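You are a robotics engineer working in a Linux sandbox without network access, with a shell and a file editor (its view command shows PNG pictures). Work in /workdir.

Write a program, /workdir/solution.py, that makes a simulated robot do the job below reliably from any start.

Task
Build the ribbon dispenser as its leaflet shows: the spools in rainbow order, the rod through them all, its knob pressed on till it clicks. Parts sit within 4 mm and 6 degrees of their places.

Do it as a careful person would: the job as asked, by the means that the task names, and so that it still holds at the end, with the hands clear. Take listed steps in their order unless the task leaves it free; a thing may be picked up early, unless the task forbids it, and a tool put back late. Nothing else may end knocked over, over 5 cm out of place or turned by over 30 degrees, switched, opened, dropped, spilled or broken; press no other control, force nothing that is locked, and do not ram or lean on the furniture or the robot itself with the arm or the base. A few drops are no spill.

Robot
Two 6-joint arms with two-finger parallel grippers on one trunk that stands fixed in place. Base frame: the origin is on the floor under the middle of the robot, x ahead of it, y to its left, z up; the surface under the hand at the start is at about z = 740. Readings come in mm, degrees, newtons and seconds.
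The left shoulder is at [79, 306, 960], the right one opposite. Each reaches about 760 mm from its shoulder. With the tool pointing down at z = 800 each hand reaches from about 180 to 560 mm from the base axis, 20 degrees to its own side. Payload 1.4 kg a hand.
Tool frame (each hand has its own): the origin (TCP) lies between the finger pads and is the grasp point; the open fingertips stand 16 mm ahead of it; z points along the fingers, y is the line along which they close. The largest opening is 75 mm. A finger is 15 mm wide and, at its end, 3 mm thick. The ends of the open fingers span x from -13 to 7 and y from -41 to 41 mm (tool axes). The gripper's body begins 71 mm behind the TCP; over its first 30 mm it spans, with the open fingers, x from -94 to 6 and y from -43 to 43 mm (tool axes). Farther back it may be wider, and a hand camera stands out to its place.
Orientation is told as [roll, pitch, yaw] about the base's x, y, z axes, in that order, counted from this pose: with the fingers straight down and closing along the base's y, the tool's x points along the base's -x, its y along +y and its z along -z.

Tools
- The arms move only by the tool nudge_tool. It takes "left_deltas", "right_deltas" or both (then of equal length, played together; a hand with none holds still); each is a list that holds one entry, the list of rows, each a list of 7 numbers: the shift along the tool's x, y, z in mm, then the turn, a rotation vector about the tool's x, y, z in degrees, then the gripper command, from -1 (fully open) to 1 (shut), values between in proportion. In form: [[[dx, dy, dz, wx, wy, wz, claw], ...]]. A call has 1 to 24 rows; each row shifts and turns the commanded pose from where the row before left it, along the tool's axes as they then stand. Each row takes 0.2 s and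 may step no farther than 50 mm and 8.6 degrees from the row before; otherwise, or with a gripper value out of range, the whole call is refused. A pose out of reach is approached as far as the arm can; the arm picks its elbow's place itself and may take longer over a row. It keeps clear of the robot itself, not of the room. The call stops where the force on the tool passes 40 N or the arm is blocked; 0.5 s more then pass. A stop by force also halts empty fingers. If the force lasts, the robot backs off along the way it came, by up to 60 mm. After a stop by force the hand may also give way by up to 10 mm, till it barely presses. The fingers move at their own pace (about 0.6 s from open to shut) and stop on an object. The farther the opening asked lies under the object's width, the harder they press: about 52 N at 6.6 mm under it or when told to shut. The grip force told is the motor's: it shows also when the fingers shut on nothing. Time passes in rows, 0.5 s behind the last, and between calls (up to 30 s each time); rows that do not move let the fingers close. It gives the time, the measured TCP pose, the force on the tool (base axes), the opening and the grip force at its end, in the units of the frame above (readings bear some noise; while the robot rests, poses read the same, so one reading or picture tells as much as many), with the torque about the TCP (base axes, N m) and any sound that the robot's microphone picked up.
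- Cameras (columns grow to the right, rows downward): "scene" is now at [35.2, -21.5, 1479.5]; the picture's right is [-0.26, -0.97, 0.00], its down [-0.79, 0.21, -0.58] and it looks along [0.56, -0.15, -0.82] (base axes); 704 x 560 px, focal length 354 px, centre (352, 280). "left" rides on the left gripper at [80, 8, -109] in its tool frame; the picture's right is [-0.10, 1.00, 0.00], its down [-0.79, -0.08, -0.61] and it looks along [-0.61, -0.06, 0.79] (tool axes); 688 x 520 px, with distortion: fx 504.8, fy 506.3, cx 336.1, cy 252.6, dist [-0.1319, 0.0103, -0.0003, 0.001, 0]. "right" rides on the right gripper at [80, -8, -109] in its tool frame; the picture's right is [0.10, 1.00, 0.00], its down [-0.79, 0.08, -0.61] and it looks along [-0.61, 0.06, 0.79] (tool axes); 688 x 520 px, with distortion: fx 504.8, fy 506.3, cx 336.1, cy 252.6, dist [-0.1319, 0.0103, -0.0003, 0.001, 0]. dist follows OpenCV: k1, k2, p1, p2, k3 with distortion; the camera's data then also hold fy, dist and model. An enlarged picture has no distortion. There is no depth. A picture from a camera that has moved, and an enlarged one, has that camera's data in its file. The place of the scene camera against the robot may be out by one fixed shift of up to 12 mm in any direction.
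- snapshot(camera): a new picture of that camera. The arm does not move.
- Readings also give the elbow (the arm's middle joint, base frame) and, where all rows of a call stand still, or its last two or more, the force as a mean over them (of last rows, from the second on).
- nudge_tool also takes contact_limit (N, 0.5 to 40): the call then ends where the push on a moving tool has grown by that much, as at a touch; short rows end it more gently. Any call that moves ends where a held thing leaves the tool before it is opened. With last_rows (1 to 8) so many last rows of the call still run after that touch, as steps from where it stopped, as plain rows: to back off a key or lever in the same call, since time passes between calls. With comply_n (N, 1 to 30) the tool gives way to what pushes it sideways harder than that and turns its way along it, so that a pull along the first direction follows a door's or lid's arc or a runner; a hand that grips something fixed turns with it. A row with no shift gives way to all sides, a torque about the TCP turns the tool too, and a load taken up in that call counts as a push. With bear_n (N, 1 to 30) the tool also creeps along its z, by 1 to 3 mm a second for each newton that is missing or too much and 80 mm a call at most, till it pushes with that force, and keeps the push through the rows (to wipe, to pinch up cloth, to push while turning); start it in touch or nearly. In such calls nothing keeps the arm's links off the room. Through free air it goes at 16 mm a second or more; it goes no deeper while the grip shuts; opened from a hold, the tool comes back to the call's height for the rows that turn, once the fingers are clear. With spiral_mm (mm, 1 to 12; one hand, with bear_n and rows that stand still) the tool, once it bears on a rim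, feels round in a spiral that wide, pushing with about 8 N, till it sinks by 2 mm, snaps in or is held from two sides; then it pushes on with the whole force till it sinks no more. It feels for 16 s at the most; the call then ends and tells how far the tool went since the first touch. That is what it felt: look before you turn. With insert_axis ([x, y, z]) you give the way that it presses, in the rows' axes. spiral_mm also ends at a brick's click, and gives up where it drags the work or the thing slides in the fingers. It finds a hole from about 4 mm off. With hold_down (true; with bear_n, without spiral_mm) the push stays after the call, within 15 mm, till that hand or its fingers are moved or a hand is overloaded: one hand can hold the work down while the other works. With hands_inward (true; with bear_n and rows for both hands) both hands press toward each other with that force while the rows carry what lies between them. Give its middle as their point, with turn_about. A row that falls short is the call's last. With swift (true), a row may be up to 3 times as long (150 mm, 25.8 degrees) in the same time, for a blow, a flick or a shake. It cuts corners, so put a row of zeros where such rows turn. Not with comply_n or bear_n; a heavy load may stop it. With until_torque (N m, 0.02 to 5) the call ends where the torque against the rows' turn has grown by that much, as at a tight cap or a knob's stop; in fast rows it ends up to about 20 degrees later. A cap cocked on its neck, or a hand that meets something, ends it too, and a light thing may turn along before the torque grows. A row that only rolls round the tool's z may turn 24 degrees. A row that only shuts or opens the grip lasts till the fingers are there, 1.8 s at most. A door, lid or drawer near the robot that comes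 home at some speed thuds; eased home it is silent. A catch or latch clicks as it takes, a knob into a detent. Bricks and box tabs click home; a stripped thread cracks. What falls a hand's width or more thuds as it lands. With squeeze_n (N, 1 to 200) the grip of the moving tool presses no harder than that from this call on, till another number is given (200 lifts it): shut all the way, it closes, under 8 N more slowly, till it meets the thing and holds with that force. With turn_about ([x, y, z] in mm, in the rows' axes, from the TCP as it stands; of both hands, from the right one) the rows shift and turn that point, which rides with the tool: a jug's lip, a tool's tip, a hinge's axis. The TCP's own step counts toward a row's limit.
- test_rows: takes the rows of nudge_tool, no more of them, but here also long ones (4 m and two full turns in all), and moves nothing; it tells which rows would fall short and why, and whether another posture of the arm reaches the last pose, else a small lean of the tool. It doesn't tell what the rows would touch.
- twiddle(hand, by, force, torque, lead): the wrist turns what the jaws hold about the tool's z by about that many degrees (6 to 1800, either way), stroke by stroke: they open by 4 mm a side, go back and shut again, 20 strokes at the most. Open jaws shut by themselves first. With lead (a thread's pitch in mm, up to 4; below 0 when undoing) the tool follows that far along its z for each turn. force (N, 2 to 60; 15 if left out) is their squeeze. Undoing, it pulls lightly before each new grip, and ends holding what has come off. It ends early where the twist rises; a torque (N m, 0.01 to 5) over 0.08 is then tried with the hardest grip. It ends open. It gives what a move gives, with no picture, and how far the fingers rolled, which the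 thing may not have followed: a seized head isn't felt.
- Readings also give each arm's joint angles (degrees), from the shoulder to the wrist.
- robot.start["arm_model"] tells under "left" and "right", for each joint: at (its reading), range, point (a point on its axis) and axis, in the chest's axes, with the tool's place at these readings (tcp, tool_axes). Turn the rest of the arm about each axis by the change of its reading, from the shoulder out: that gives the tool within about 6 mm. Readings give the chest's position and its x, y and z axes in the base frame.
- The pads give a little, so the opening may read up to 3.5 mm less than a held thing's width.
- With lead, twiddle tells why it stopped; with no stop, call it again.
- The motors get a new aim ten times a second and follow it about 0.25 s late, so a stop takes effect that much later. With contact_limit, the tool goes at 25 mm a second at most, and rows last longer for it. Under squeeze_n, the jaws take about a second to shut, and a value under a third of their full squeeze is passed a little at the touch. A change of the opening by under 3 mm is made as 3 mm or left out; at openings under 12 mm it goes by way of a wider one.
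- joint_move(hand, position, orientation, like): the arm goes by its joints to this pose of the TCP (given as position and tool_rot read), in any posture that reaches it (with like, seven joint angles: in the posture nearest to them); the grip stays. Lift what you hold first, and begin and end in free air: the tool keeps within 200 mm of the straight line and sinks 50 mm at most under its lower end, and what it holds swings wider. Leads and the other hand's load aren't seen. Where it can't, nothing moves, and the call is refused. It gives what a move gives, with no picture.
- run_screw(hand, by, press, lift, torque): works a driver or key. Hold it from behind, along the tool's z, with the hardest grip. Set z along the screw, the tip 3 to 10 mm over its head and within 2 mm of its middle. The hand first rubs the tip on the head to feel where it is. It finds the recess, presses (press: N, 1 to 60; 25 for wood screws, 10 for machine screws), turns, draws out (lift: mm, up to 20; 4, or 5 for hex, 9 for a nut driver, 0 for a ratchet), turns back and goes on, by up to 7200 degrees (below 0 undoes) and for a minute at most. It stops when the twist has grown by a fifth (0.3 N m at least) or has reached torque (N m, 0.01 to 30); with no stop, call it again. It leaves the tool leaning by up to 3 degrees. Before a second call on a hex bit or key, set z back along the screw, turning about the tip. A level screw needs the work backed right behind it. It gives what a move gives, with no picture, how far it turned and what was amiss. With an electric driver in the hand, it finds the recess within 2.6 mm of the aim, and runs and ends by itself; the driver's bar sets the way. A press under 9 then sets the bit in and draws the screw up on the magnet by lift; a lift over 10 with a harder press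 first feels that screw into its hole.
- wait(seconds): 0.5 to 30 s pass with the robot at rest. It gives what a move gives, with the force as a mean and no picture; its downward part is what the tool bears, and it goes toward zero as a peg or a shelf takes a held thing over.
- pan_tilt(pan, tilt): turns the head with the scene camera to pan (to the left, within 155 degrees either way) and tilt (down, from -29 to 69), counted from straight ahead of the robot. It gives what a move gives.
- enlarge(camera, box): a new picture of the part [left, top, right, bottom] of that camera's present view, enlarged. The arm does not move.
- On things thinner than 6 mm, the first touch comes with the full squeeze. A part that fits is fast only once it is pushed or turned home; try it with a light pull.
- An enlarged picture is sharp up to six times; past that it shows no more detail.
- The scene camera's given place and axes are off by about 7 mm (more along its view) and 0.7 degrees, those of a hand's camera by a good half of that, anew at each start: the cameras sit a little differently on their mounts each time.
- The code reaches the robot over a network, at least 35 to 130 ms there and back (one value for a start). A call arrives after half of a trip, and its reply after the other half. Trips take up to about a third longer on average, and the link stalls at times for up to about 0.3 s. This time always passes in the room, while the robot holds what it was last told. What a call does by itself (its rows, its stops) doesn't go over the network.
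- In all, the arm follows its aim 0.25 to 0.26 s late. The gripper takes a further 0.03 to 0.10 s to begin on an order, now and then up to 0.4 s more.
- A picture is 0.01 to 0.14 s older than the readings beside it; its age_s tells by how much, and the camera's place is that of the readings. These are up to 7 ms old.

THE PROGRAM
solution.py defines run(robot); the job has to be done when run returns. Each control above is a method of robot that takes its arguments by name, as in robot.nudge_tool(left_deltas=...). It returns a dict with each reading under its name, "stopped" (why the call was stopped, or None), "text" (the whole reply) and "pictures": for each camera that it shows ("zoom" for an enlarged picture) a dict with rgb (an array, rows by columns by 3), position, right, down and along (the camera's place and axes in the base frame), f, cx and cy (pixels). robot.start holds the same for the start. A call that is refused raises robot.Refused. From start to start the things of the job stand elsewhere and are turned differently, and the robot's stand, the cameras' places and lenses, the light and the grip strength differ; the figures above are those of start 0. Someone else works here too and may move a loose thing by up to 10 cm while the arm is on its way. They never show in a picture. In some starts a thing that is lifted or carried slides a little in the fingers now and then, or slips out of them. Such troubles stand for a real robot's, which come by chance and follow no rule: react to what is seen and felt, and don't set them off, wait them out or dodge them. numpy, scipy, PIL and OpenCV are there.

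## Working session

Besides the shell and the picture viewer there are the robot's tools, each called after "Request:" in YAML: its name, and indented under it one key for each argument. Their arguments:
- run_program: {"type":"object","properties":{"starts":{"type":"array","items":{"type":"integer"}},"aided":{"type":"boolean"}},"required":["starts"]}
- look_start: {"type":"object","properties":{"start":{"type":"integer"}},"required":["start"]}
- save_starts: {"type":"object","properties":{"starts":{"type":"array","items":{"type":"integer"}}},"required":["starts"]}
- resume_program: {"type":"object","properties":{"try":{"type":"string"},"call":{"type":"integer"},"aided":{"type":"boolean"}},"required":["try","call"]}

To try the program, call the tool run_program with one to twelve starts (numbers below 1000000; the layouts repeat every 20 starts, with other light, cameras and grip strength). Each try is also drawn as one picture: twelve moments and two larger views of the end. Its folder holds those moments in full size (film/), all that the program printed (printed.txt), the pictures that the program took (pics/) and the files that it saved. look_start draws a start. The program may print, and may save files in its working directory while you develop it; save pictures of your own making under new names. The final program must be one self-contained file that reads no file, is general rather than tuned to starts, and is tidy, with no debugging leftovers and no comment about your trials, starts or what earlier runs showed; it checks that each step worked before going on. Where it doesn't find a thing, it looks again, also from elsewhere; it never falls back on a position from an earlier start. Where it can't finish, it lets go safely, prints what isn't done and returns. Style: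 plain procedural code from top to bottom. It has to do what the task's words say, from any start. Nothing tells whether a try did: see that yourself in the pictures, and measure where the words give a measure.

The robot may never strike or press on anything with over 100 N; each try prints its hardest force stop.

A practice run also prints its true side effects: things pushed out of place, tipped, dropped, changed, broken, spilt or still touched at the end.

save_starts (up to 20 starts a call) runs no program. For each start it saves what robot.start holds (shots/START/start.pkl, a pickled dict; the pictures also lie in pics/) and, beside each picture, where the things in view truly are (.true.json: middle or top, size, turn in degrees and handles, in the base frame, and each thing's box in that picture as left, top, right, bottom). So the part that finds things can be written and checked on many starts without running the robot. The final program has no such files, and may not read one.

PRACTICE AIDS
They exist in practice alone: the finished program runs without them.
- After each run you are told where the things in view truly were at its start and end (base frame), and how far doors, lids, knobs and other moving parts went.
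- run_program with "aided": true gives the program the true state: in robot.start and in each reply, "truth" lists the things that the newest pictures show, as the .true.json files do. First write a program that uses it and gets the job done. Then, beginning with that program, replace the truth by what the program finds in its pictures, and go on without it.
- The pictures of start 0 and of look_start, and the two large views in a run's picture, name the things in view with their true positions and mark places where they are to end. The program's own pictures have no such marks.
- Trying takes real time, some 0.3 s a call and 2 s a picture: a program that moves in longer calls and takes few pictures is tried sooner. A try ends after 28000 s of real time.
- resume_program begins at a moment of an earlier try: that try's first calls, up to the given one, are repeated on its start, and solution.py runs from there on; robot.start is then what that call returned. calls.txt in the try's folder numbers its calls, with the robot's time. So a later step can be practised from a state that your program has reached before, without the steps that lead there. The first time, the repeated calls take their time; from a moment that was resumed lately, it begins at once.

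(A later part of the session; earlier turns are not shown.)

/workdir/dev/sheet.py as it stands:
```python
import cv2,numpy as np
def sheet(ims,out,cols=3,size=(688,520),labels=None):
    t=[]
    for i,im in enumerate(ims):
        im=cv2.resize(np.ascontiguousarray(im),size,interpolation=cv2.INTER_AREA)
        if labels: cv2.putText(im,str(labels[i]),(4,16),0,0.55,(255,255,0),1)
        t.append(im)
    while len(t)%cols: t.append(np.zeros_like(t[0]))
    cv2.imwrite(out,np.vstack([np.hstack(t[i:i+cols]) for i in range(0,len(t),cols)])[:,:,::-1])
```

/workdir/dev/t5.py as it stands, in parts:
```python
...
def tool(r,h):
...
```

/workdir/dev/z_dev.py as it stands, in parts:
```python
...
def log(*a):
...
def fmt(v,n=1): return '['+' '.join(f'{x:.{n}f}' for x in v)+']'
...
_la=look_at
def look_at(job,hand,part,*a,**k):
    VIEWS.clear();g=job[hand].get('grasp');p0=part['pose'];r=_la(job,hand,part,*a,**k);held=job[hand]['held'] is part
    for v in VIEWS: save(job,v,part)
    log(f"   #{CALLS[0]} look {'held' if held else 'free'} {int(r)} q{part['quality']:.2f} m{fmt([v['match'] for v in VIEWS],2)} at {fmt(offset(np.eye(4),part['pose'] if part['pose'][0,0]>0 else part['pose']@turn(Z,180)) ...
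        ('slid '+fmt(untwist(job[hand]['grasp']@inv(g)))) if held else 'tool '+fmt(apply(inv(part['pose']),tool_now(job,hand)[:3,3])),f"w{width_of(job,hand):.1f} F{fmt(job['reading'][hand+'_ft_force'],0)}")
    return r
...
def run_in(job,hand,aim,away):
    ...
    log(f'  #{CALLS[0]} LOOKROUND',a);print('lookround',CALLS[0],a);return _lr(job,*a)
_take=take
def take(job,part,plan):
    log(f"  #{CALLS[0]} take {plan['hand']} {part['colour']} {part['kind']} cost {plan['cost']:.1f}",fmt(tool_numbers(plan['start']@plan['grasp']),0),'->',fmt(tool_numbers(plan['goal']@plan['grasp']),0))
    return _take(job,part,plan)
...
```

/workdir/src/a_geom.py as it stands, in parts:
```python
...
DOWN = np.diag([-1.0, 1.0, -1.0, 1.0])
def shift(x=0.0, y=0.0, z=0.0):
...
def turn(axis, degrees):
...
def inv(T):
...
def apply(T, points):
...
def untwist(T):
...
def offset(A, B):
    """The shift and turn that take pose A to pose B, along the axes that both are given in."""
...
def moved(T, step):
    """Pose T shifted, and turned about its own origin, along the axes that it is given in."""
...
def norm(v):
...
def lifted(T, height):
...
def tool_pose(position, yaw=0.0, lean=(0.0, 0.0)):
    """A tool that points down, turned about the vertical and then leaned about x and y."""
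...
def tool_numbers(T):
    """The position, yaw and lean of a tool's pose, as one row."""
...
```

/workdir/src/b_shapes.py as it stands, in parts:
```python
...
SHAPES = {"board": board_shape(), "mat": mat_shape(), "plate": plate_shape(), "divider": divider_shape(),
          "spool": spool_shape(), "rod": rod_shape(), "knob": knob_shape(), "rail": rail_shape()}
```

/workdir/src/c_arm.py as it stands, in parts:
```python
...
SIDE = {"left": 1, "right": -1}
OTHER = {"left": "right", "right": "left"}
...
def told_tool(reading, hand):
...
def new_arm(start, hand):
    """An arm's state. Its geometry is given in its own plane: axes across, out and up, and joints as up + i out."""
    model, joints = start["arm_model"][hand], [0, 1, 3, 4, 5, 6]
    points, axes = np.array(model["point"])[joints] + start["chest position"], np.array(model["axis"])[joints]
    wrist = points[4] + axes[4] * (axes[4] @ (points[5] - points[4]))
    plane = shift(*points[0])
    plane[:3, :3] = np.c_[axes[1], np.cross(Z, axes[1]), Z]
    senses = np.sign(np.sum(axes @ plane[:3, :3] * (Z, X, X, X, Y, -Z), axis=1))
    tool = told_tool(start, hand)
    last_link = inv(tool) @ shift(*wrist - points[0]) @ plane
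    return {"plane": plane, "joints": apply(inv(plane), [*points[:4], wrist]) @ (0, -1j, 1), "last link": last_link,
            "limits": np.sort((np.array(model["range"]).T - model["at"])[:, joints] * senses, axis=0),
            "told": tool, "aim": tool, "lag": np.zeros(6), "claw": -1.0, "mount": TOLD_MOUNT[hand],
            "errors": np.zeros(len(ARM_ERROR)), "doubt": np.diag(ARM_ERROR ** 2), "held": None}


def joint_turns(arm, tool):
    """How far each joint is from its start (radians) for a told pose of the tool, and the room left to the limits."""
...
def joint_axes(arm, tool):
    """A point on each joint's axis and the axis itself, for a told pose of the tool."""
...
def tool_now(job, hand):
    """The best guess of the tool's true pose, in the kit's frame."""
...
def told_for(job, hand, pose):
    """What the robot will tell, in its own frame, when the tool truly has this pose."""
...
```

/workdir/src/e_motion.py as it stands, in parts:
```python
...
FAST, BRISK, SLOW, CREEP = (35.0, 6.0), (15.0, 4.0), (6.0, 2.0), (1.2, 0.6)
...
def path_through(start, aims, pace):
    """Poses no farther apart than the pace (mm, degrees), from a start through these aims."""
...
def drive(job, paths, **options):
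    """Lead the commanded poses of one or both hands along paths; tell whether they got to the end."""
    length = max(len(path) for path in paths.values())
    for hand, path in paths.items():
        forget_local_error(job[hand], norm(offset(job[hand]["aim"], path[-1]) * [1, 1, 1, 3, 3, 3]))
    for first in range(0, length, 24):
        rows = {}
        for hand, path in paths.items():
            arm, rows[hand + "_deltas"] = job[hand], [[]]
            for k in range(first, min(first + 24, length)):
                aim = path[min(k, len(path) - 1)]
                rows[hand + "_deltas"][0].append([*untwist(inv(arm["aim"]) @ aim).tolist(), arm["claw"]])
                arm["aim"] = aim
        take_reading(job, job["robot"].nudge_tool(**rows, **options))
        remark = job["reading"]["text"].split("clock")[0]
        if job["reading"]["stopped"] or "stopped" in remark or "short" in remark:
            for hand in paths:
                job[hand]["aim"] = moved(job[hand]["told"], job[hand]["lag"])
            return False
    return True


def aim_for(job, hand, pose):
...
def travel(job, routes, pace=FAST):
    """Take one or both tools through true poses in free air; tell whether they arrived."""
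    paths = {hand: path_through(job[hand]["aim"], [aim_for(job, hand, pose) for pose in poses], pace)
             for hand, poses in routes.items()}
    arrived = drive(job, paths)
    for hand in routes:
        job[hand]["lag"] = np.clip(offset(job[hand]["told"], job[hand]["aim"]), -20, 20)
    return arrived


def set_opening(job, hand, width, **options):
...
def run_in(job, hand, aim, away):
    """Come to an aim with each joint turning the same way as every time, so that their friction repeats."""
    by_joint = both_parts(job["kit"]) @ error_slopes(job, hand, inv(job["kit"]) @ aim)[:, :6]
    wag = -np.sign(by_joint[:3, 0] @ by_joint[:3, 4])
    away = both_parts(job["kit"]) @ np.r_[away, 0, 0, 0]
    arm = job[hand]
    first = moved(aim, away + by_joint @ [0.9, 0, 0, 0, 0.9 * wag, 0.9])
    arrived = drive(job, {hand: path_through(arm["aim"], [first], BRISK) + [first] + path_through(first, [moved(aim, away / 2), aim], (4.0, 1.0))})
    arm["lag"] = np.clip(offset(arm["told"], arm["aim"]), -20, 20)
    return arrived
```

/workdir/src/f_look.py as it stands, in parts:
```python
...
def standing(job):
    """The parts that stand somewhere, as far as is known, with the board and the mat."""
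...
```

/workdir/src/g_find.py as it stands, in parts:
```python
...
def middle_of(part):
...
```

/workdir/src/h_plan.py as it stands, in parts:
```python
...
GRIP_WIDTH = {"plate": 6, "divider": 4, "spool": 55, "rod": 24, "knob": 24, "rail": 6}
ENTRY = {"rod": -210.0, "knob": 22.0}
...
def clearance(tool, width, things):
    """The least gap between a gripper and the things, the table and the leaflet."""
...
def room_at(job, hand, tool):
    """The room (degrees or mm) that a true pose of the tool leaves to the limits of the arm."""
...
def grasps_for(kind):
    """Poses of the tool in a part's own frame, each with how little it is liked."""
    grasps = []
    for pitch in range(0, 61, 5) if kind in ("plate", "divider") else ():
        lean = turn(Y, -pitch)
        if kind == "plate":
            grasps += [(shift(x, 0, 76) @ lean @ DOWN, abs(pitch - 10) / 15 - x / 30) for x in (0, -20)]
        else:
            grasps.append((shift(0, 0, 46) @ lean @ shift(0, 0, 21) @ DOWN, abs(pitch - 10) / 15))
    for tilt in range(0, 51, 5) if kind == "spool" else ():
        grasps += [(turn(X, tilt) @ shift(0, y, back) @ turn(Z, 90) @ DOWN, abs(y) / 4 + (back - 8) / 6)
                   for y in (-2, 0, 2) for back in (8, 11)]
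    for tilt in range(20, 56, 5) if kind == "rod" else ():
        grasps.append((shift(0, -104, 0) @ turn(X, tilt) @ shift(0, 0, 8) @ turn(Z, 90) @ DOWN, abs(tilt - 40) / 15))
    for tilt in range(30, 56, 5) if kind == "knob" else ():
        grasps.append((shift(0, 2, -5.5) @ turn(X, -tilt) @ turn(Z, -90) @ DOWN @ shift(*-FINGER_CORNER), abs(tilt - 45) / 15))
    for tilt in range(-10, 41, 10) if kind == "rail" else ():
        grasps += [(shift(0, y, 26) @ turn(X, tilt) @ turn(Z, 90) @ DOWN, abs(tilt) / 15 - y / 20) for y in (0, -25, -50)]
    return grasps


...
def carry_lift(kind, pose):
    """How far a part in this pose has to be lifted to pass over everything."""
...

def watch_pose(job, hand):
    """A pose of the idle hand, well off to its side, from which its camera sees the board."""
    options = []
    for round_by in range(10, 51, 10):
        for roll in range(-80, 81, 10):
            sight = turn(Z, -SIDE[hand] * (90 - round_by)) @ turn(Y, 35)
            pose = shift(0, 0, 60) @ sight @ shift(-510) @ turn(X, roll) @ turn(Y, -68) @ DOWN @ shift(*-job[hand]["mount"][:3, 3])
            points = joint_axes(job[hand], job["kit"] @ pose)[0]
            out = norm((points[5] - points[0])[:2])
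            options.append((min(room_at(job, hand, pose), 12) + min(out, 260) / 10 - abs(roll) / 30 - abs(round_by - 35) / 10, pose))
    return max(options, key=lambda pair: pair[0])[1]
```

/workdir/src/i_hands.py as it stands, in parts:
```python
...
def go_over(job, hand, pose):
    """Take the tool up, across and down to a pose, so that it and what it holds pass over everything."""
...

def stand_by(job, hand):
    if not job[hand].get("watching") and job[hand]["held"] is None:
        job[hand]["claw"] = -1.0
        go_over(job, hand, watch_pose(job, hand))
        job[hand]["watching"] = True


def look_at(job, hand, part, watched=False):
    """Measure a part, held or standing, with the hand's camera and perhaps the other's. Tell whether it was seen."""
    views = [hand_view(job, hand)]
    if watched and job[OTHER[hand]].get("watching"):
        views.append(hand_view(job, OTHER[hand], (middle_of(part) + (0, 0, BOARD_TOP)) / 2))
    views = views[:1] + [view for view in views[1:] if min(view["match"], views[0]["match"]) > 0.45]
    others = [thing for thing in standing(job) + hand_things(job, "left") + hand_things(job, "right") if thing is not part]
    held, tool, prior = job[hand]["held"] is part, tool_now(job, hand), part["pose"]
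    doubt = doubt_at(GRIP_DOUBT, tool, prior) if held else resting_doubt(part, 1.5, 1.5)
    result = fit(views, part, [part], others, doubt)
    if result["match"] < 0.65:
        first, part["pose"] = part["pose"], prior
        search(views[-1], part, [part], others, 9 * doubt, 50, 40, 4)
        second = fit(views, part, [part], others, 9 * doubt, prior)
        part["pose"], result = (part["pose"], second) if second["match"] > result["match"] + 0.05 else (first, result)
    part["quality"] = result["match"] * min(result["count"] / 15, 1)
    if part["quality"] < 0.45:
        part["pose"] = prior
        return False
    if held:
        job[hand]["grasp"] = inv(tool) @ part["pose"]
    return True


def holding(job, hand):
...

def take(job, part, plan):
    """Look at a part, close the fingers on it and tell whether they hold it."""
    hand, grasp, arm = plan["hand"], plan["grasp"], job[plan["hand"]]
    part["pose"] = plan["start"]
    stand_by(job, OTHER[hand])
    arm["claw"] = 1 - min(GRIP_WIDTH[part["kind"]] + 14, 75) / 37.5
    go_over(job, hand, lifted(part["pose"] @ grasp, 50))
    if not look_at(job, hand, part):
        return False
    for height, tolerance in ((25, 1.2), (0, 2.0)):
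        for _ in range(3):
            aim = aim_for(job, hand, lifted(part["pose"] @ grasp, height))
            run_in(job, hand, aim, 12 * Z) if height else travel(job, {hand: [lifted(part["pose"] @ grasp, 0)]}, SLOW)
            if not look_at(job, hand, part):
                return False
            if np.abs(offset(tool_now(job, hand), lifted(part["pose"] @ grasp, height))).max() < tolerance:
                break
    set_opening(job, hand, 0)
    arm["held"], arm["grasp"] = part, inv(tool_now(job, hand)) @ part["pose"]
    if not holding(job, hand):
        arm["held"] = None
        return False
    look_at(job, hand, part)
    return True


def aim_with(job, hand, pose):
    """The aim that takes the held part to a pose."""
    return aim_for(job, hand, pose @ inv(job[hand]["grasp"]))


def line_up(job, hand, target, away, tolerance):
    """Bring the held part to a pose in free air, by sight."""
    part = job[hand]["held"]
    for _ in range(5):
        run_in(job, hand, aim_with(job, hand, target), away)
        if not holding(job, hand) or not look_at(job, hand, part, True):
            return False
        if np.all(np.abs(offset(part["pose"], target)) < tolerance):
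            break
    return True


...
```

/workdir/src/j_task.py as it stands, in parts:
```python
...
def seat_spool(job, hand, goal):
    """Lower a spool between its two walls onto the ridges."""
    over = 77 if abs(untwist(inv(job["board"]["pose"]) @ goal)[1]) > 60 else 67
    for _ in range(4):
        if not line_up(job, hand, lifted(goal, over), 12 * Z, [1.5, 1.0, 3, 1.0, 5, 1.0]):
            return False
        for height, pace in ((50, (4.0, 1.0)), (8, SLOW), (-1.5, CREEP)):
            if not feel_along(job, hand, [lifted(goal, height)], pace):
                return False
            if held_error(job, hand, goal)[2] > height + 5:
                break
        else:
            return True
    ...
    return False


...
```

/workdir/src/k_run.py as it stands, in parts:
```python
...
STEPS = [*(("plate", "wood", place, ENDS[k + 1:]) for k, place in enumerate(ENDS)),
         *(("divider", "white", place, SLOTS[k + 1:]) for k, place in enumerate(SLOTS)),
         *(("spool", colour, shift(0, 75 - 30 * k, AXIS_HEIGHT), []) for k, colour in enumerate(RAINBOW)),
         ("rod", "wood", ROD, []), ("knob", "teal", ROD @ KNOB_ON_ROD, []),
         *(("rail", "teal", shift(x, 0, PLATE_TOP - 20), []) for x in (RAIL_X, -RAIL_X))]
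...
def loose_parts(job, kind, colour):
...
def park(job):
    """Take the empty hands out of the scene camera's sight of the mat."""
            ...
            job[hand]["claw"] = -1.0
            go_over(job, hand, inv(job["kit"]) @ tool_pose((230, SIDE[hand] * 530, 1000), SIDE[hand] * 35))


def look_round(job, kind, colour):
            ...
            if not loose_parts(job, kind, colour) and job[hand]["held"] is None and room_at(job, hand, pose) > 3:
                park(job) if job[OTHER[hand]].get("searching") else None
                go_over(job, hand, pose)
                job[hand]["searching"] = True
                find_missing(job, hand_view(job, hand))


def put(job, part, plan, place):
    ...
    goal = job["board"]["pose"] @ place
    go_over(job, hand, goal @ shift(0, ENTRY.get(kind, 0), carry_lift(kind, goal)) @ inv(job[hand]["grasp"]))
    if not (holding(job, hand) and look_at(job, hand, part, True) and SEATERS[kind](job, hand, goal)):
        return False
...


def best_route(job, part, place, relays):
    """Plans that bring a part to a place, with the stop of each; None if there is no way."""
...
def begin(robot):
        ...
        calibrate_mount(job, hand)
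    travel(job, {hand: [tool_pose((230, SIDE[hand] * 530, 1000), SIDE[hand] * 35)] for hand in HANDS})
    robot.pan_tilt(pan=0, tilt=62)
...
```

Request:
run_program:
  starts: [24]

```text
start 24: the program ran to its end; ended at 51 s after 22 calls; force stops 0; side effects: none; picture: runs/018_start24/film.png
truly, at the start (base frame, mm): wooden end plate middle [545.0, 290.0, 788.0], turned -90.0 degrees; wooden end plate middle [545.0, 245.0, 788.0], turned -90.0 degrees; white divider middle [590.0, 190.0, 783.0], turned -90.0 degrees; white divider middle [590.0, 145.0, 783.0], turned -90.0 degrees; white divider middle [590.0, 100.0, 783.0], turned -90.0 degrees; white divider middle [495.0, 190.0, 783.0], turned -90.0 degrees; white divider middle [495.0, 145.0, 783.0], turned -90.0 degrees; red satin spool middle [490.0, -340.0, 774.0], turned 180.0 degrees; orange satin spool middle [590.0, -270.0, 774.0], turned 180.0 degrees; yellow satin spool middle [490.0, -410.0, 774.0], turned 180.0 degrees; green satin spool middle [590.0, -410.0, 774.0], turned 180.0 degrees; blue satin spool middle [490.0, -270.0, 774.0], turned 180.0 degrees; purple satin spool middle [590.0, -340.0, 774.0], turned 180.0 degrees; wooden spool rod middle [385.0, -79.0, 762.0], turned -16.0 degrees; teal notched rail middle [410.0, -335.0, 756.0], turned -90.0 degrees; teal notched rail middle [360.0, -335.0, 756.0], turned -90.0 degrees
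truly, at the end (base frame, mm): wooden end plate middle [545.0, 290.0, 788.0], turned -90.0 degrees; wooden end plate middle [545.0, 245.0, 788.0], turned -90.0 degrees; white divider middle [590.0, 190.0, 783.0], turned -90.0 degrees; white divider middle [590.0, 145.0, 783.0], turned -90.0 degrees; white divider middle [590.0, 100.0, 783.0], turned -90.0 degrees; white divider middle [495.0, 190.0, 783.0], turned -90.0 degrees; white divider middle [495.0, 145.0, 783.0], turned -90.0 degrees; red satin spool middle [490.0, -340.0, 774.0], turned 180.0 degrees; orange satin spool middle [590.0, -270.0, 774.0], turned 180.0 degrees; yellow satin spool middle [490.0, -410.0, 774.0], turned 180.0 degrees; green satin spool middle [590.0, -410.0, 774.0], turned 180.0 degrees; blue satin spool middle [490.0, -270.0, 774.0], turned 180.0 degrees; purple satin spool middle [590.0, -340.0, 774.0], turned 180.0 degrees; wooden spool rod middle [385.0, -79.0, 762.0], turned -16.0 degrees; teal notched rail middle [410.0, -335.0, 756.0], turned -90.0 degrees; teal notched rail middle [360.0, -335.0, 756.0], turned -90.0 degrees
```

```bash
cd /workdir; grep REMARK runs/018_start24/log.txt
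```

```text
(no output)
```

```bash
cd /workdir; sed -n 3,6p runs/018_start24/trace.txt | cut -c1-64; python3 - <<'E'
import pickle
for d,k in (('017_start30',3),('017_start30',2)):
    job=pickle.load(open(f'runs/{d}/ck{k:02d}.pkl','rb'))[3];r=job['reading'];print(repr(r['stopped']),[l[:300] for l in r['text'].splitlines() if not l.startswith(('left','right','chest','head'))],[k for k in r if not k.startswith(('left','right'))])
E
sed -n '/^13[0-9]/p' runs/017_start30/trace.txt | cut -c1-21,82-140
```

```text
8 nudge 20.1 l19 [447.1 33.5 989.4][4.1 -16.1 -18.3]F[-5.4 3.6 -
10 nudge 23.7 l12 [446.3 138.5 976.8][-3.0 -0.5 22.0]F[0.8 0.3 -
12 nudge 28.8 l19 [369.2 183.3 1054.6][-5.5 -35.5 -53.3]F[1.5 0.
14 nudge 33.0 r16 [369.1 183.3 1054.5][-5.6 -35.5 -53.3]F[0.1 -0
None ['clock: 229.6'] ['stopped', 'text', 'clock', 'chest position', 'chest axes', 'head pan, tilt', 'pictures']
None ['clock: 174.7'] ['stopped', 'text', 'clock', 'chest position', 'chest axes', 'head pan, tilt', 'pictures']
131 nudge 198.5 r3 [31 | [434.9 95.7 816.2][0.2 -34.9 -0.2]F[-2.6 -4.0 -2.5]w3.2
135 nudge 201.2 r18 [0.0 | [434.1 95.3 883.9][0.5 -34.9 -0.4]F[0.6 0.9 0.1]w3.2 
138 nudge 204.3 r9 [3.0 | [450.7 75.2 820.9][0.4 -40.5 0.3]F[1.1 1.4 0.2]w3.2 g6
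```

```bash
cd /workdir; cat > /tmp/t.py <<'E'
import sys;sys.path.insert(0,'/workdir/dev')
from lib import *
def T(p,r): return told_tool({'a_position':p,'a_tool_rot':r},'a')
for d,k,h,ps in (('017_start24',0,'left',[((446.3,138.5,976.8),(-3,-.5,22)),((447.2,131,977.1),(-3,-1.7,19.3))]),('017_start30',3,'right',[((434.1,95.3,883.9),(.5,-34.9,-.4)),((456.4,91.5,807.5),(-7.2,-37.1,4.8)),((455.5,116.4,807.5),(.4,-38.1,.7))])):
    _,_,st,job=pickle.load(open(f'/workdir/runs/{d}/ck{k:02d}.pkl','rb'));a=job[h]
    print(a['limits'],st['arm_model'][h]['at'],st['arm_model'][h]['range'])
    for p in ps:
        t,r=joint_turns(a,T(*p));print(np.degrees(t),r)
_,_,st,job=pickle.load(open('/workdir/runs/017_start21/ck13.pkl','rb'))
rod=[p for p in job['parts'] if p['kind']=='rod'][0];print(untwist(job['kit']),untwist(rod['pose']))
things=[t for t in standing(job) if t is not rod]
for g,c in grasps_for('rod')[::2]:
    print(c,[(round(room_at(job,'right',T_@g),1),np.degrees(joint_turns(job['right'],told_for(job,'right',T_@g))[0]).round()) for T_ in (rod['pose'],shift(0,-213,48),shift(0,-213,120),shift(0,-3,48))],clearance(rod['pose']@g,38,things))
E
timeout 100 python3 -u /tmp/t.py
```

```text
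[[-198.59  -94.02  -99.16 -160.7   -87.6  -143.54]
 [ 122.41  111.98   73.84   15.3    88.4    92.46]] [-25.59, 6.02, 0.0, 101.16, 72.7, 90.4, -25.54] [[-148.0, 173.0], [-88.0, 118.0], [0.0, 0.0], [2.0, 175.0], [-88.0, 88.0], [2.0, 178.0], [-118.0, 118.0]]
[-43.62  35.72 -52.92  14.55   2.22 -65.66] 0.7501029126838628
[-44.94  36.18 -53.96  14.26   1.53 -64.24] 1.0437924809066619
[[-154.15 -101.35  -90.33 -162.35  -87.83 -124.22]
 [ 166.85  104.65   82.67   13.65   88.17  111.78]] [6.15, 13.35, 0.0, 92.33, 74.35, 89.83, 6.22] [[-148.0, 173.0], [-88.0, 118.0], [0.0, 0.0], [2.0, 175.0], [-88.0, 88.0], [2.0, 178.0], [-118.0, 118.0]]
[ 45.25  36.97 -35.45 -25.18  26.58  39.79] 31.130961913279805
[ 44.79  47.28 -36.56 -32.94  31.44  36.05] 29.31258693894381
[ 45.55  47.14 -35.73 -37.92  28.58  37.82] 30.669280681129237
[374.44 -31.84 735.96   0.     0.     0.08] [-135.22   -8.48   16.81   -1.59   -0.     -0.43]
1.3333333333333333 [(np.float64(27.5), array([ 14.,  -2.,  53., -65., -15., -76.])), (np.float64(15.0), array([ -39.,   11.,   25.,  -33.,  -21., -132.])), (np.float64(15.1), array([ -39.,    3.,   18.,  -17.,  -21., -131.])), (np.float64(53.7), array([ -2.,  14.,  21., -45., -19., -92.]))] 9.831975972129584
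0.6666666666666666 [(np.float64(21.0), array([  7.,  -5.,  59., -73., -24., -80.])), (np.float64(7.9), array([ -44.,   14.,   22.,  -28.,  -30., -139.])), (np.float64(8.0), array([ -44.,    6.,   15.,  -13.,  -30., -139.])), (np.float64(50.3), array([ -7.,  12.,  26., -51., -29., -95.]))] 9.234238160866301
0.0 [(np.float64(15.6), array([  0.,  -5.,  65., -82., -34., -85.])), (np.float64(-0.2), array([ -49.,   19.,   18.,  -21.,  -38., -147.])), (np.float64(-0.2), array([ -49.,   11.,   11.,   -6.,  -38., -147.])), (np.float64(47.0), array([-12.,  11.,  30., -57., -39., -99.]))] 8.954384685019146
0.6666666666666666 [(np.float64(11.7), array([ -7.,  -1.,  68., -91., -45., -89.])), (np.float64(-9.9), array([ -54.,   26.,   12.,  -12.,  -45., -156.])), (np.float64(-9.8), array([ -54.,   17.,    7.,    2.,  -45., -156.])), (np.float64(38.7), array([ -16.,   13.,   33.,  -62.,  -50., -101.]))] 0.017434184275089137
```

```bash
cd /workdir; cat > /tmp/t.py <<'E'
import sys;sys.path.insert(0,'/workdir/dev')
from lib import *
_,_,st,job=pickle.load(open('/workdir/runs/017_start21/ck13.pkl','rb'))
rod=[p for p in job['parts'] if p['kind']=='rod'][0]
things=[t for t in standing(job) if t is not rod]
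for kit in ((370,-20),(370,-70)):
  job['kit']=shift(kit[0]+4,kit[1]-12,736)
  for tilt in (20,25,30,35,40):
    g=shift(0, -104, 0) @ turn(X, tilt) @ shift(0, 0, 8) @ turn(Z, 90) @ DOWN
    print(kit,tilt,[round(room_at(job,'right',shift(0,-213,48)@turn(Y,r)@g)) for r in (-40,-30,-20,-10,0,10,20,30,40)],[round(clearance(shift(0,-3,48)@turn(Y,r)@g,29,things)) for r in (-40,-20,0,20,40)])
_,_,st,job=pickle.load(open('/workdir/runs/017_start30/ck03.pkl','rb'))
def T(p,r): return told_tool({'a_position':p,'a_tool_rot':r},'a')
def chain(job,h,tool):
    return np.vstack([joint_axes(job[h],tool)[0][1:],tool[:3,3],apply(tool,[80,0,-109])])
print(chain(job,'left',job['left']['told']).round())
for p in [((434.1,95.3,883.9),(.5,-34.9,-.4)),((456.4,91.5,807.5),(-7.2,-37.1,4.8)),((455.5,116.4,807.5),(.4,-38.1,.7))]:
    print(chain(job,'right',T(*p)).round().tolist())
E
timeout 100 python3 -u /tmp/t.py
```

```text
(370, -20) 20 [11, 12, 13, 14, 15, 16, 18, 9, -4] [-8, -9, -7, -9, -15]
(370, -20) 25 [6, 7, 8, 10, 12, 13, 15, 8, -5] [-7, -9, -6, -8, -16]
(370, -20) 30 [0, 2, 4, 6, 8, 10, 12, 6, -6] [-6, -7, -6, -8, -15]
(370, -20) 35 [-6, -4, -2, 1, 4, 7, 9, 5, -7] [-4, -5, -2, -5, -13]
(370, -20) 40 [-14, -11, -7, -4, 0, 3, 6, 3, -9] [0, 0, 2, -1, -10]
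(370, -70) 20 [-2, -1, 1, 3, 6, 8, 11, 6, -7] [-8, -9, -7, -9, -15]
(370, -70) 25 [-8, -6, -3, 0, 2, 5, 8, 4, -9] [-7, -9, -6, -8, -16]
(370, -70) 30 [-14, -11, -8, -5, -1, 2, 5, 1, -14] [-6, -7, -6, -8, -15]
(370, -70) 35 [-21, -17, -13, -9, -5, -1, 3, -1, -17] [-4, -5, -2, -5, -13]
(370, -70) 40 [-29, -24, -18, -13, -9, -5, 0, -4, -19] [0, 0, 2, -1, -10]
[[  78.  291.  960.]
 [  41.  310. 1221.]
 [ 259.  200. 1284.]
 [ 291.  184. 1219.]
 [ 291.  184. 1219.]
 [ 312.  129. 1058.]
 [ 250.  241. 1102.]]
[[73.0, -284.0, 960.0], [199.0, -126.0, 1129.0], [357.0, 71.0, 1113.0], [375.0, 94.0, 1046.0], [375.0, 94.0, 1046.0], [434.0, 95.0, 884.0], [306.0, 95.0, 928.0]]
[[73.0, -284.0, 960.0], [218.0, -106.0, 1090.0], [373.0, 85.0, 1034.0], [390.0, 107.0, 966.0], [390.0, 107.0, 966.0], [456.0, 92.0, 808.0], [327.0, 94.0, 845.0]]
[[73.0, -284.0, 960.0], [215.0, -104.0, 1090.0], [367.0, 89.0, 1032.0], [388.0, 114.0, 966.0], [388.0, 114.0, 966.0], [456.0, 116.0, 808.0], [325.0, 114.0, 844.0]]
```

```bash
cd /workdir
python3 - <<'E'
p='src/e_motion.py';s=open(p).read()
s=s.replace('''        remark = job["reading"]["text"].split("clock")[0]
        if job["reading"]["stopped"] or "stopped" in remark or "short" in remark:
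            for hand in paths:
                job[hand]["aim"] = moved(job[hand]["told"], job[hand]["lag"])
            return False
    return True
''','''        if job["reading"]["stopped"] or any(fell_short(job, hand) for hand in paths):
            for hand in paths:
                job[hand]["aim"] = moved(job[hand]["told"], job[hand]["lag"])
            return False
    return True


def trail(job, hand):
    """How much farther than usual the tool is behind its aim."""
    return offset(job[hand]["told"], job[hand]["aim"]) - job[hand]["lag"]


def fell_short(job, hand):
    """Whether the tool is farther behind its aim than the push on it explains."""
    gap = trail(job, hand)
    push = max(0, -gap[:3] @ job["reading"][hand + "_ft_force"] / max(norm(gap[:3]), 1e-6))
    return norm(gap[:3]) > 12 + 5 * push or norm(gap[3:]) > 5 + 1.5 * norm(job["reading"][hand + "_ft_force"])


def came_to_rest(job, hand):
    """After a move in free air: note how the tool lags, and tell whether nothing has held it back."""
    if norm(trail(job, hand)[:3]) > 14:
        return False
    job[hand]["lag"] = np.clip(job[hand]["lag"] + trail(job, hand), -15, 15)
    return True


def within_reach(arm, aim):
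    """The aim, leaned as little as it takes for the arm to reach it."""
    across = np.cross(aim[:3, 3] - arm["plane"][:3, 3], Z)
    for lean in sorted(range(-30, 31, 2), key=abs):
        leaned = moved(aim, np.r_[0, 0, 0, across * lean / norm(across)])
        if joint_turns(arm, leaned)[1] > 1.5:
            return leaned
    return aim
''')
s=s.replace('''    paths = {hand: path_through(job[hand]["aim"], [aim_for(job, hand, pose) for pose in poses], pace)
             for hand, poses in routes.items()}
    arrived = drive(job, paths)
    for hand in routes:
        job[hand]["lag"] = np.clip(offset(job[hand]["told"], job[hand]["aim"]), -20, 20)
    return arrived
''','''    paths = {}
    for hand, poses in routes.items():
        path = path_through(job[hand]["aim"], [aim_for(job, hand, pose) for pose in poses], pace)
        paths[hand] = path_through(job[hand]["aim"], [within_reach(job[hand], aim) for aim in path], (45.0, 7.5))
    return drive(job, paths) and all([came_to_rest(job, hand) for hand in routes])
''')
s=s.replace('''    arrived = drive(job, {hand: path_through(arm["aim"], [first], BRISK) + [first] + path_through(first, [moved(aim, away / 2), aim], (4.0, 1.0))})
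    arm["lag"] = np.clip(offset(arm["told"], arm["aim"]), -20, 20)
    return arrived
''','''    path = path_through(job[hand]["aim"], [first], BRISK) + [first] + path_through(first, [moved(aim, away / 2), aim], (4.0, 1.0))
    return drive(job, {hand: path}) and came_to_rest(job, hand)
''').replace('''    arm = job[hand]
    first = moved''','''    first = moved''')
open(p,'w').write(s)

p='src/h_plan.py';s=open(p).read()
s=s.replace('''    for tilt in range(20, 56, 5) if kind == "rod" else ():
        grasps.append((shift(0, -104, 0) @ turn(X, tilt) @ shift(0, 0, 8) @ turn(Z, 90) @ DOWN, abs(tilt - 40) / 15))
''','''    for tilt, yaw, cost in ((40, 90, 0), (45, 90, 0.3), (20, -90, 0.5), (10, -90, 0.8), (0, -90, 1.5)) if kind == "rod" else ():
        grasps.append((shift(0, -104, 0) @ turn(X, tilt) @ shift(0, 0, 8) @ turn(Z, yaw) @ DOWN, cost))
''')
a=s.index('def watch_pose')
s=s[:a]+'''def arm_points(job, hand, tool):
    """Points along an arm, from its elbow to its fingers and its camera."""
    tool = job["kit"] @ tool
    corners = [*joint_axes(job[hand], tool)[0][2:5], *apply(tool, [(-50, 0, -80), (0, 0, 0), (80, 0, -110)])]
    return np.vstack([np.linspace(a, b, 5) for a, b in zip(corners, corners[1:])])


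def arms_apart(job, hand, tool, busy):
    """Whether an arm with its tool in this pose keeps clear of the other arm in all of the busy poses."""
    points = arm_points(job, hand, tool)
    return all(np.linalg.norm(points[:, None] - arm_points(job, OTHER[hand], pose), axis=2).min() > 150 for pose in busy)


def parked(job, hand):
    return inv(job["kit"]) @ tool_pose((230, SIDE[hand] * 530, 1000), SIDE[hand] * 35)


def watch_pose(job, hand, busy):
    """A pose of the idle hand, well off to its side, from which its camera sees the board; None if there is none."""
    options = []
    for round_by in range(10, 51, 10):
        for roll in range(-80, 81, 10):
            sight = turn(Z, -SIDE[hand] * (90 - round_by)) @ turn(Y, 35)
            pose = shift(0, 0, 60) @ sight @ shift(-510) @ turn(X, roll) @ turn(Y, -68) @ DOWN @ shift(*-job[hand]["mount"][:3, 3])
            points, room = joint_axes(job[hand], job["kit"] @ pose)[0], room_at(job, hand, pose)
            if room > 2:
                options.append((min(room, 12) + min(norm((points[5] - points[0])[:2]), 260) / 10 - abs(roll) / 30 - abs(round_by - 35) / 10, pose))
    return next((pose for _, pose in sorted(options, key=lambda pair: -pair[0]) if arms_apart(job, hand, pose, busy)), None)
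'''
open(p,'w').write(s)

p='src/i_hands.py';s=open(p).read()
a=s.index('def stand_by');b=s.index('def look_at')
s=s[:a]+'''def stand_by(job, hand, busy=()):
    """Keep an empty hand clear of the other arm's busy poses; it watches the board if it can."""
    arm = job[hand]
    if arm["held"] is None and not (arm["watching"] and arms_apart(job, hand, tool_now(job, hand), busy)):
        pose, arm["claw"] = watch_pose(job, hand, busy), -1.0
        arm["watching"] = go_over(job, hand, parked(job, hand) if pose is None else pose) and pose is not None


'''+s[b:]
s=s.replace('job[OTHER[hand]].get("watching")','job[OTHER[hand]]["watching"]')
a=s.index('def take');b=s.index('def aim_with')
s=s[:a]+'''def take(job, part, plan):
    """Look at a part, close the fingers on it and tell whether they hold it."""
    hand, grasp, arm = plan["hand"], plan["grasp"], job[plan["hand"]]
    part["pose"] = plan["start"]
    stand_by(job, OTHER[hand], [lifted(plan[end] @ grasp, height) for end in ("start", "goal") for height in (0, 100)])
    arm["claw"] = 1 - min(GRIP_WIDTH[part["kind"]] + 14, 75) / 37.5
    if not go_over(job, hand, lifted(part["pose"] @ grasp, 50)) or not look_at(job, hand, part):
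        return False
    for height, tolerance in ((25, 1.2), (0, 2.0)):
        for _ in range(3):
            target = lifted(part["pose"] @ grasp, height)
            arrived = run_in(job, hand, aim_for(job, hand, target), 12 * Z) if height else travel(job, {hand: [target]}, SLOW)
            if not arrived or not look_at(job, hand, part):
                return False
            error = np.abs(offset(tool_now(job, hand), lifted(part["pose"] @ grasp, height))).max()
            if error < tolerance:
                break
        if error > 4.5:
            return False
    set_opening(job, hand, 0)
    arm["held"], arm["grasp"] = part, inv(tool_now(job, hand)) @ part["pose"]
    if not holding(job, hand):
        arm["held"] = None
        return False
    look_at(job, hand, part)
    return True


'''+s[b:]
s=s.replace('''        run_in(job, hand, aim_with(job, hand, target), away)
        if not holding(job, hand) or not look_at(job, hand, part, True):
            return False
        if np.all(np.abs(offset(part["pose"], target)) < tolerance):
            break
    return True
''','''        arrived = run_in(job, hand, aim_with(job, hand, target), away)
        if not holding(job, hand) or not look_at(job, hand, part, True) or not arrived:
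            return False
        error = np.abs(offset(part["pose"], target) / tolerance).max()
        if error < 1:
            break
    return error < 4
''')
open(p,'w').write(s)

p='src/c_arm.py';s=open(p).read()
s=s.replace('"held": None}','"held": None, "watching": False}')
open(p,'w').write(s)

p='src/j_task.py';s=open(p).read()
s=s.replace('''        for height, pace in ((50, (4.0, 1.0)), (8, SLOW), (-1.5, CREEP)):''','''        for height, pace in ((50, (4.0, 1.0)), (10, SLOW), (-1.5, CREEP)):''').replace('''[2] > height + 5:''','''[2] > max(height + 5, 16):''')
open(p,'w').write(s)

p='src/k_run.py';s=open(p).read()
s=s.replace('''inv(job["kit"]) @ tool_pose((230, SIDE[hand] * 530, 1000), SIDE[hand] * 35))''','parked(job, hand))')
s=s.replace('''[tool_pose((230, SIDE[hand] * 530, 1000), SIDE[hand] * 35)]''','[parked(job, hand)]')
s=s.replace('''    go_over(job, hand, goal @ shift(0, ENTRY.get(kind, 0), carry_lift(kind, goal)) @ inv(job[hand]["grasp"]))
''','''    over = goal @ shift(0, ENTRY.get(kind, 0), carry_lift(kind, goal)) @ inv(job[hand]["grasp"])
    if not go_over(job, hand, over):
        return False
    stand_by(job, OTHER[hand], [over, goal @ inv(job[hand]["grasp"])])
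''')
s=s.replace('''                park(job) if job[OTHER[hand]].get("searching") else None
                go_over(job, hand, pose)
                job[hand]["searching"] = True
''','''                stand_by(job, OTHER[hand], [pose])
                go_over(job, hand, pose)
''')
open(p,'w').write(s)
p='dev/z_dev.py';s=open(p).read()
s=s.replace("_take=take","_dr=drive\ndef drive(job,paths,**o):\n    r=_dr(job,paths,**o)\n    if not r: log(f'   #{CALLS[0]} SHORT',*[h+fmt(tool_numbers(job[h]['told']),0)+'->'+fmt(tool_numbers(p[-1]),0) for h,p in paths.items()])\n    return r\n_take=take")
open(p,'w').write(s)
E
cat > dev/t12.py <<'E'
"planner over all layouts"
import sys;sys.path.insert(0,'/workdir/dev')
from lib import *
import copy
_,_,st,job0=pickle.load(open('/workdir/runs/'+(sys.argv[1] if len(sys.argv)>1 else '017_start21')+'/ck00.pkl','rb'))
c0={'017_start21':(370,-20),'017_start24':(520,-70),'017_start26':(420,30),'017_start30':(470,-120)}[sys.argv[1] if len(sys.argv)>1 else '017_start21']
for c in ((420,-120),(370,-20),(420,-70),(520,-70),(420,30),(370,-70),(470,-20),(470,-120),(520,-20),(420,-20)):
    job=copy.deepcopy(job0);job['kit']=shift(c[0]-c0[0],c[1]-c0[1],0)@job['kit'];out=[]
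    for p in job['parts']: p['shape']=SHAPES[p['kind']]
    for kind,colour,place,relays in STEPS:
        parts=sorted(loose_parts(job,kind,colour),key=lambda part: middle_of(part)@(1,.1,0))
        part,route=next(((part,route) for part in parts for route in [best_route(job,part,place,relays)] if route),(None,[]))
        if not route: out.append(kind[:2]+':NONE');continue
        pl=route[-1][0];w=watch_pose(job,OTHER[pl['hand']],[lifted(pl['goal']@pl['grasp'],h) for h in (0,100)])
        out.append(kind[:2]+':'+'+'.join(f"{p['hand'][0]}{p['cost']:.0f}" for p,_ in route)+('!' if w is None else '')+(fmt_:=(str(tool_numbers(pl['goal']@pl['grasp'])[3:].round().astype(int).tolist()).replace(' ','') if kind in('rod','knob') else '')))
        part['pose']=place;part['place']=place
    print(c,*out,flush=True)
E
timeout 500 python3 -u dev/t12.py 017_start21 > /tmp/o1 & timeout 500 python3 -u dev/t12.py 017_start24 > /tmp/o2; wait; cat /tmp/o1 /tmp/o2
```

```text
(420, -120) pl:l0+r0 pl:l0 di:r1 di:r2 di:r1 di:l1 di:l1 sp:r2 sp:r1 sp:r1 sp:r1 sp:r1 sp:r1 ro:r1[-90,20,0] kn:l0[-90,-45,0] ra:r0 ra:NONE
(370, -20) pl:l1 pl:l0 di:l0 di:l0 di:l0 di:l0 di:l0 sp:r3 sp:r1 sp:r1 sp:r1 sp:r1 sp:r1 ro:r3[-90,20,0] kn:l0[-90,-45,0] ra:r0 ra:NONE
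(420, -70) pl:l0+r0 pl:l0 di:l2 di:l1 di:l1 di:l0 di:l0 sp:r2 sp:r1 sp:r1 sp:r1 sp:r1 sp:r1 ro:r1[-90,20,0] kn:l0[-90,-45,0] ra:r0 ra:NONE
(520, -70) pl:l1+r2 pl:l1 di:l1+r1 di:l1+r1 di:l2 di:l2 di:l1 sp:r2 sp:r2 sp:r1 sp:r2 sp:r1 sp:r2 ro:r1[-90,10,0] kn:l0[-90,-45,0] ra:r3 ra:NONE
(420, 30) pl:l1 pl:l0 di:l0 di:l0 di:l0 di:l0 di:l0 sp:r2 sp:r1 sp:r1 sp:r1 sp:r1 sp:r1 ro:r1[90,40,0] kn:l0[-90,-45,0] ra:r1 ra:NONE
(370, -70) pl:l2 pl:l0 di:l1 di:l1 di:l0 di:l0 di:l0 sp:r2 sp:r1 sp:r1 sp:r1 sp:r1 sp:r1 ro:r1[-90,20,0] kn:l0[-90,-45,0] ra:r0 ra:NONE
(470, -20) pl:l2 pl:l0 di:l2 di:l1 di:l1 di:l1 di:l0 sp:r2 sp:r1 sp:r1 sp:r1 sp:r1 sp:r1 ro:r1[-90,20,0] kn:l0[-90,-45,0] ra:r2 ra:NONE
(470, -120) pl:l1+r0 pl:l1 di:r2 di:r2 di:r2 di:l2 di:l1 sp:r2 sp:r1 sp:r1 sp:r1 sp:r1 sp:r1 ro:r1[-90,10,0] kn:l0[-90,-45,0] ra:r0 ra:NONE
(520, -20) pl:l3 pl:l1 di:l1+r1 di:l2 di:l1 di:l1 di:l1 sp:r3 sp:r4 sp:r2 sp:r2 sp:r1 sp:r3 ro:r1[-90,20,0] kn:l0[-90,-45,0] ra:r6 ra:NONE
(420, -20) pl:l2 pl:l0 di:l1 di:l1 di:l0 di:l0 di:l0 sp:r2 sp:r1 sp:r1 sp:r1 sp:r1 sp:r1 ro:r2[-90,20,0] kn:l0[-90,-45,0] ra:r1 ra:NONE
(420, -120) pl:l0+r0 pl:l0 di:r1 di:r2 di:r1 di:l1 di:l1 sp:r2 sp:r1 sp:r1 sp:r1 sp:r1 sp:r1 ro:r0[-90,20,0] kn:l0[-90,-45,0] ra:r0 ra:r0
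(370, -20) pl:l1 pl:l0 di:l0 di:l0 di:l0 di:l0 di:l0 sp:r3 sp:r1 sp:r1 sp:r1 sp:r1 sp:r1 ro:r3[-90,20,0] kn:l0[-90,-45,0] ra:r0 ra:r0
(420, -70) pl:l0+r0 pl:l0 di:l2 di:l1 di:l1 di:l0 di:l0 sp:r2 sp:r1 sp:r1 sp:r1 sp:r1 sp:r1 ro:r0[-90,20,0] kn:l0[-90,-45,0] ra:r0 ra:r0
(520, -70) pl:l1+r2 pl:l1 di:l1+r1 di:l2 di:l2 di:l2 di:l1 sp:r2 sp:r2 sp:r1 sp:r2 sp:r1 sp:r2 ro:r1[-90,10,0] kn:l0[-90,-45,0] ra:r4 ra:r1
(420, 30) pl:l1 pl:l0 di:l0 di:l0 di:l0 di:l0 di:l0 sp:r2 sp:r1 sp:r1 sp:r1 sp:r1 sp:r1 ro:r1[90,40,0] kn:l0[-90,-45,0] ra:r1 ra:r1
(370, -70) pl:l2 pl:l0 di:l1 di:l1 di:l0 di:l0 di:l0 sp:r2 sp:r1 sp:r1 sp:r1 sp:r1 sp:r1 ro:r0[-90,20,0] kn:l0[-90,-45,0] ra:r0 ra:r0
(470, -20) pl:l2 pl:l0 di:l2 di:l1 di:l1 di:l0 di:l0 sp:r2 sp:r1 sp:r1 sp:r1 sp:r1 sp:r1 ro:r0[-90,20,0] kn:l0[-90,-45,0] ra:r2 ra:r1
(470, -120) pl:l1+r1 pl:l1 di:r2 di:r2 di:r2 di:l2 di:l1 sp:r2 sp:r1 sp:r1 sp:r1 sp:r1 sp:r1 ro:r1[-90,20,0] kn:l0[-90,-45,0] ra:r0 ra:r0
(520, -20) pl:l3 pl:l1 di:l2 di:l2 di:l1 di:l1 di:l1 sp:r3 sp:r4 sp:r2 sp:r2 sp:r1 sp:r3 ro:r0[-90,20,0] kn:l0[-90,-45,0] ra:NONE ra:r1
(420, -20) pl:l2 pl:l0 di:l1 di:l0 di:l0 di:l0 di:l0 sp:r2 sp:r1 sp:r1 sp:r1 sp:r1 sp:r1 ro:r1[-90,20,0] kn:l0[-90,-45,0] ra:r1 ra:r0
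```

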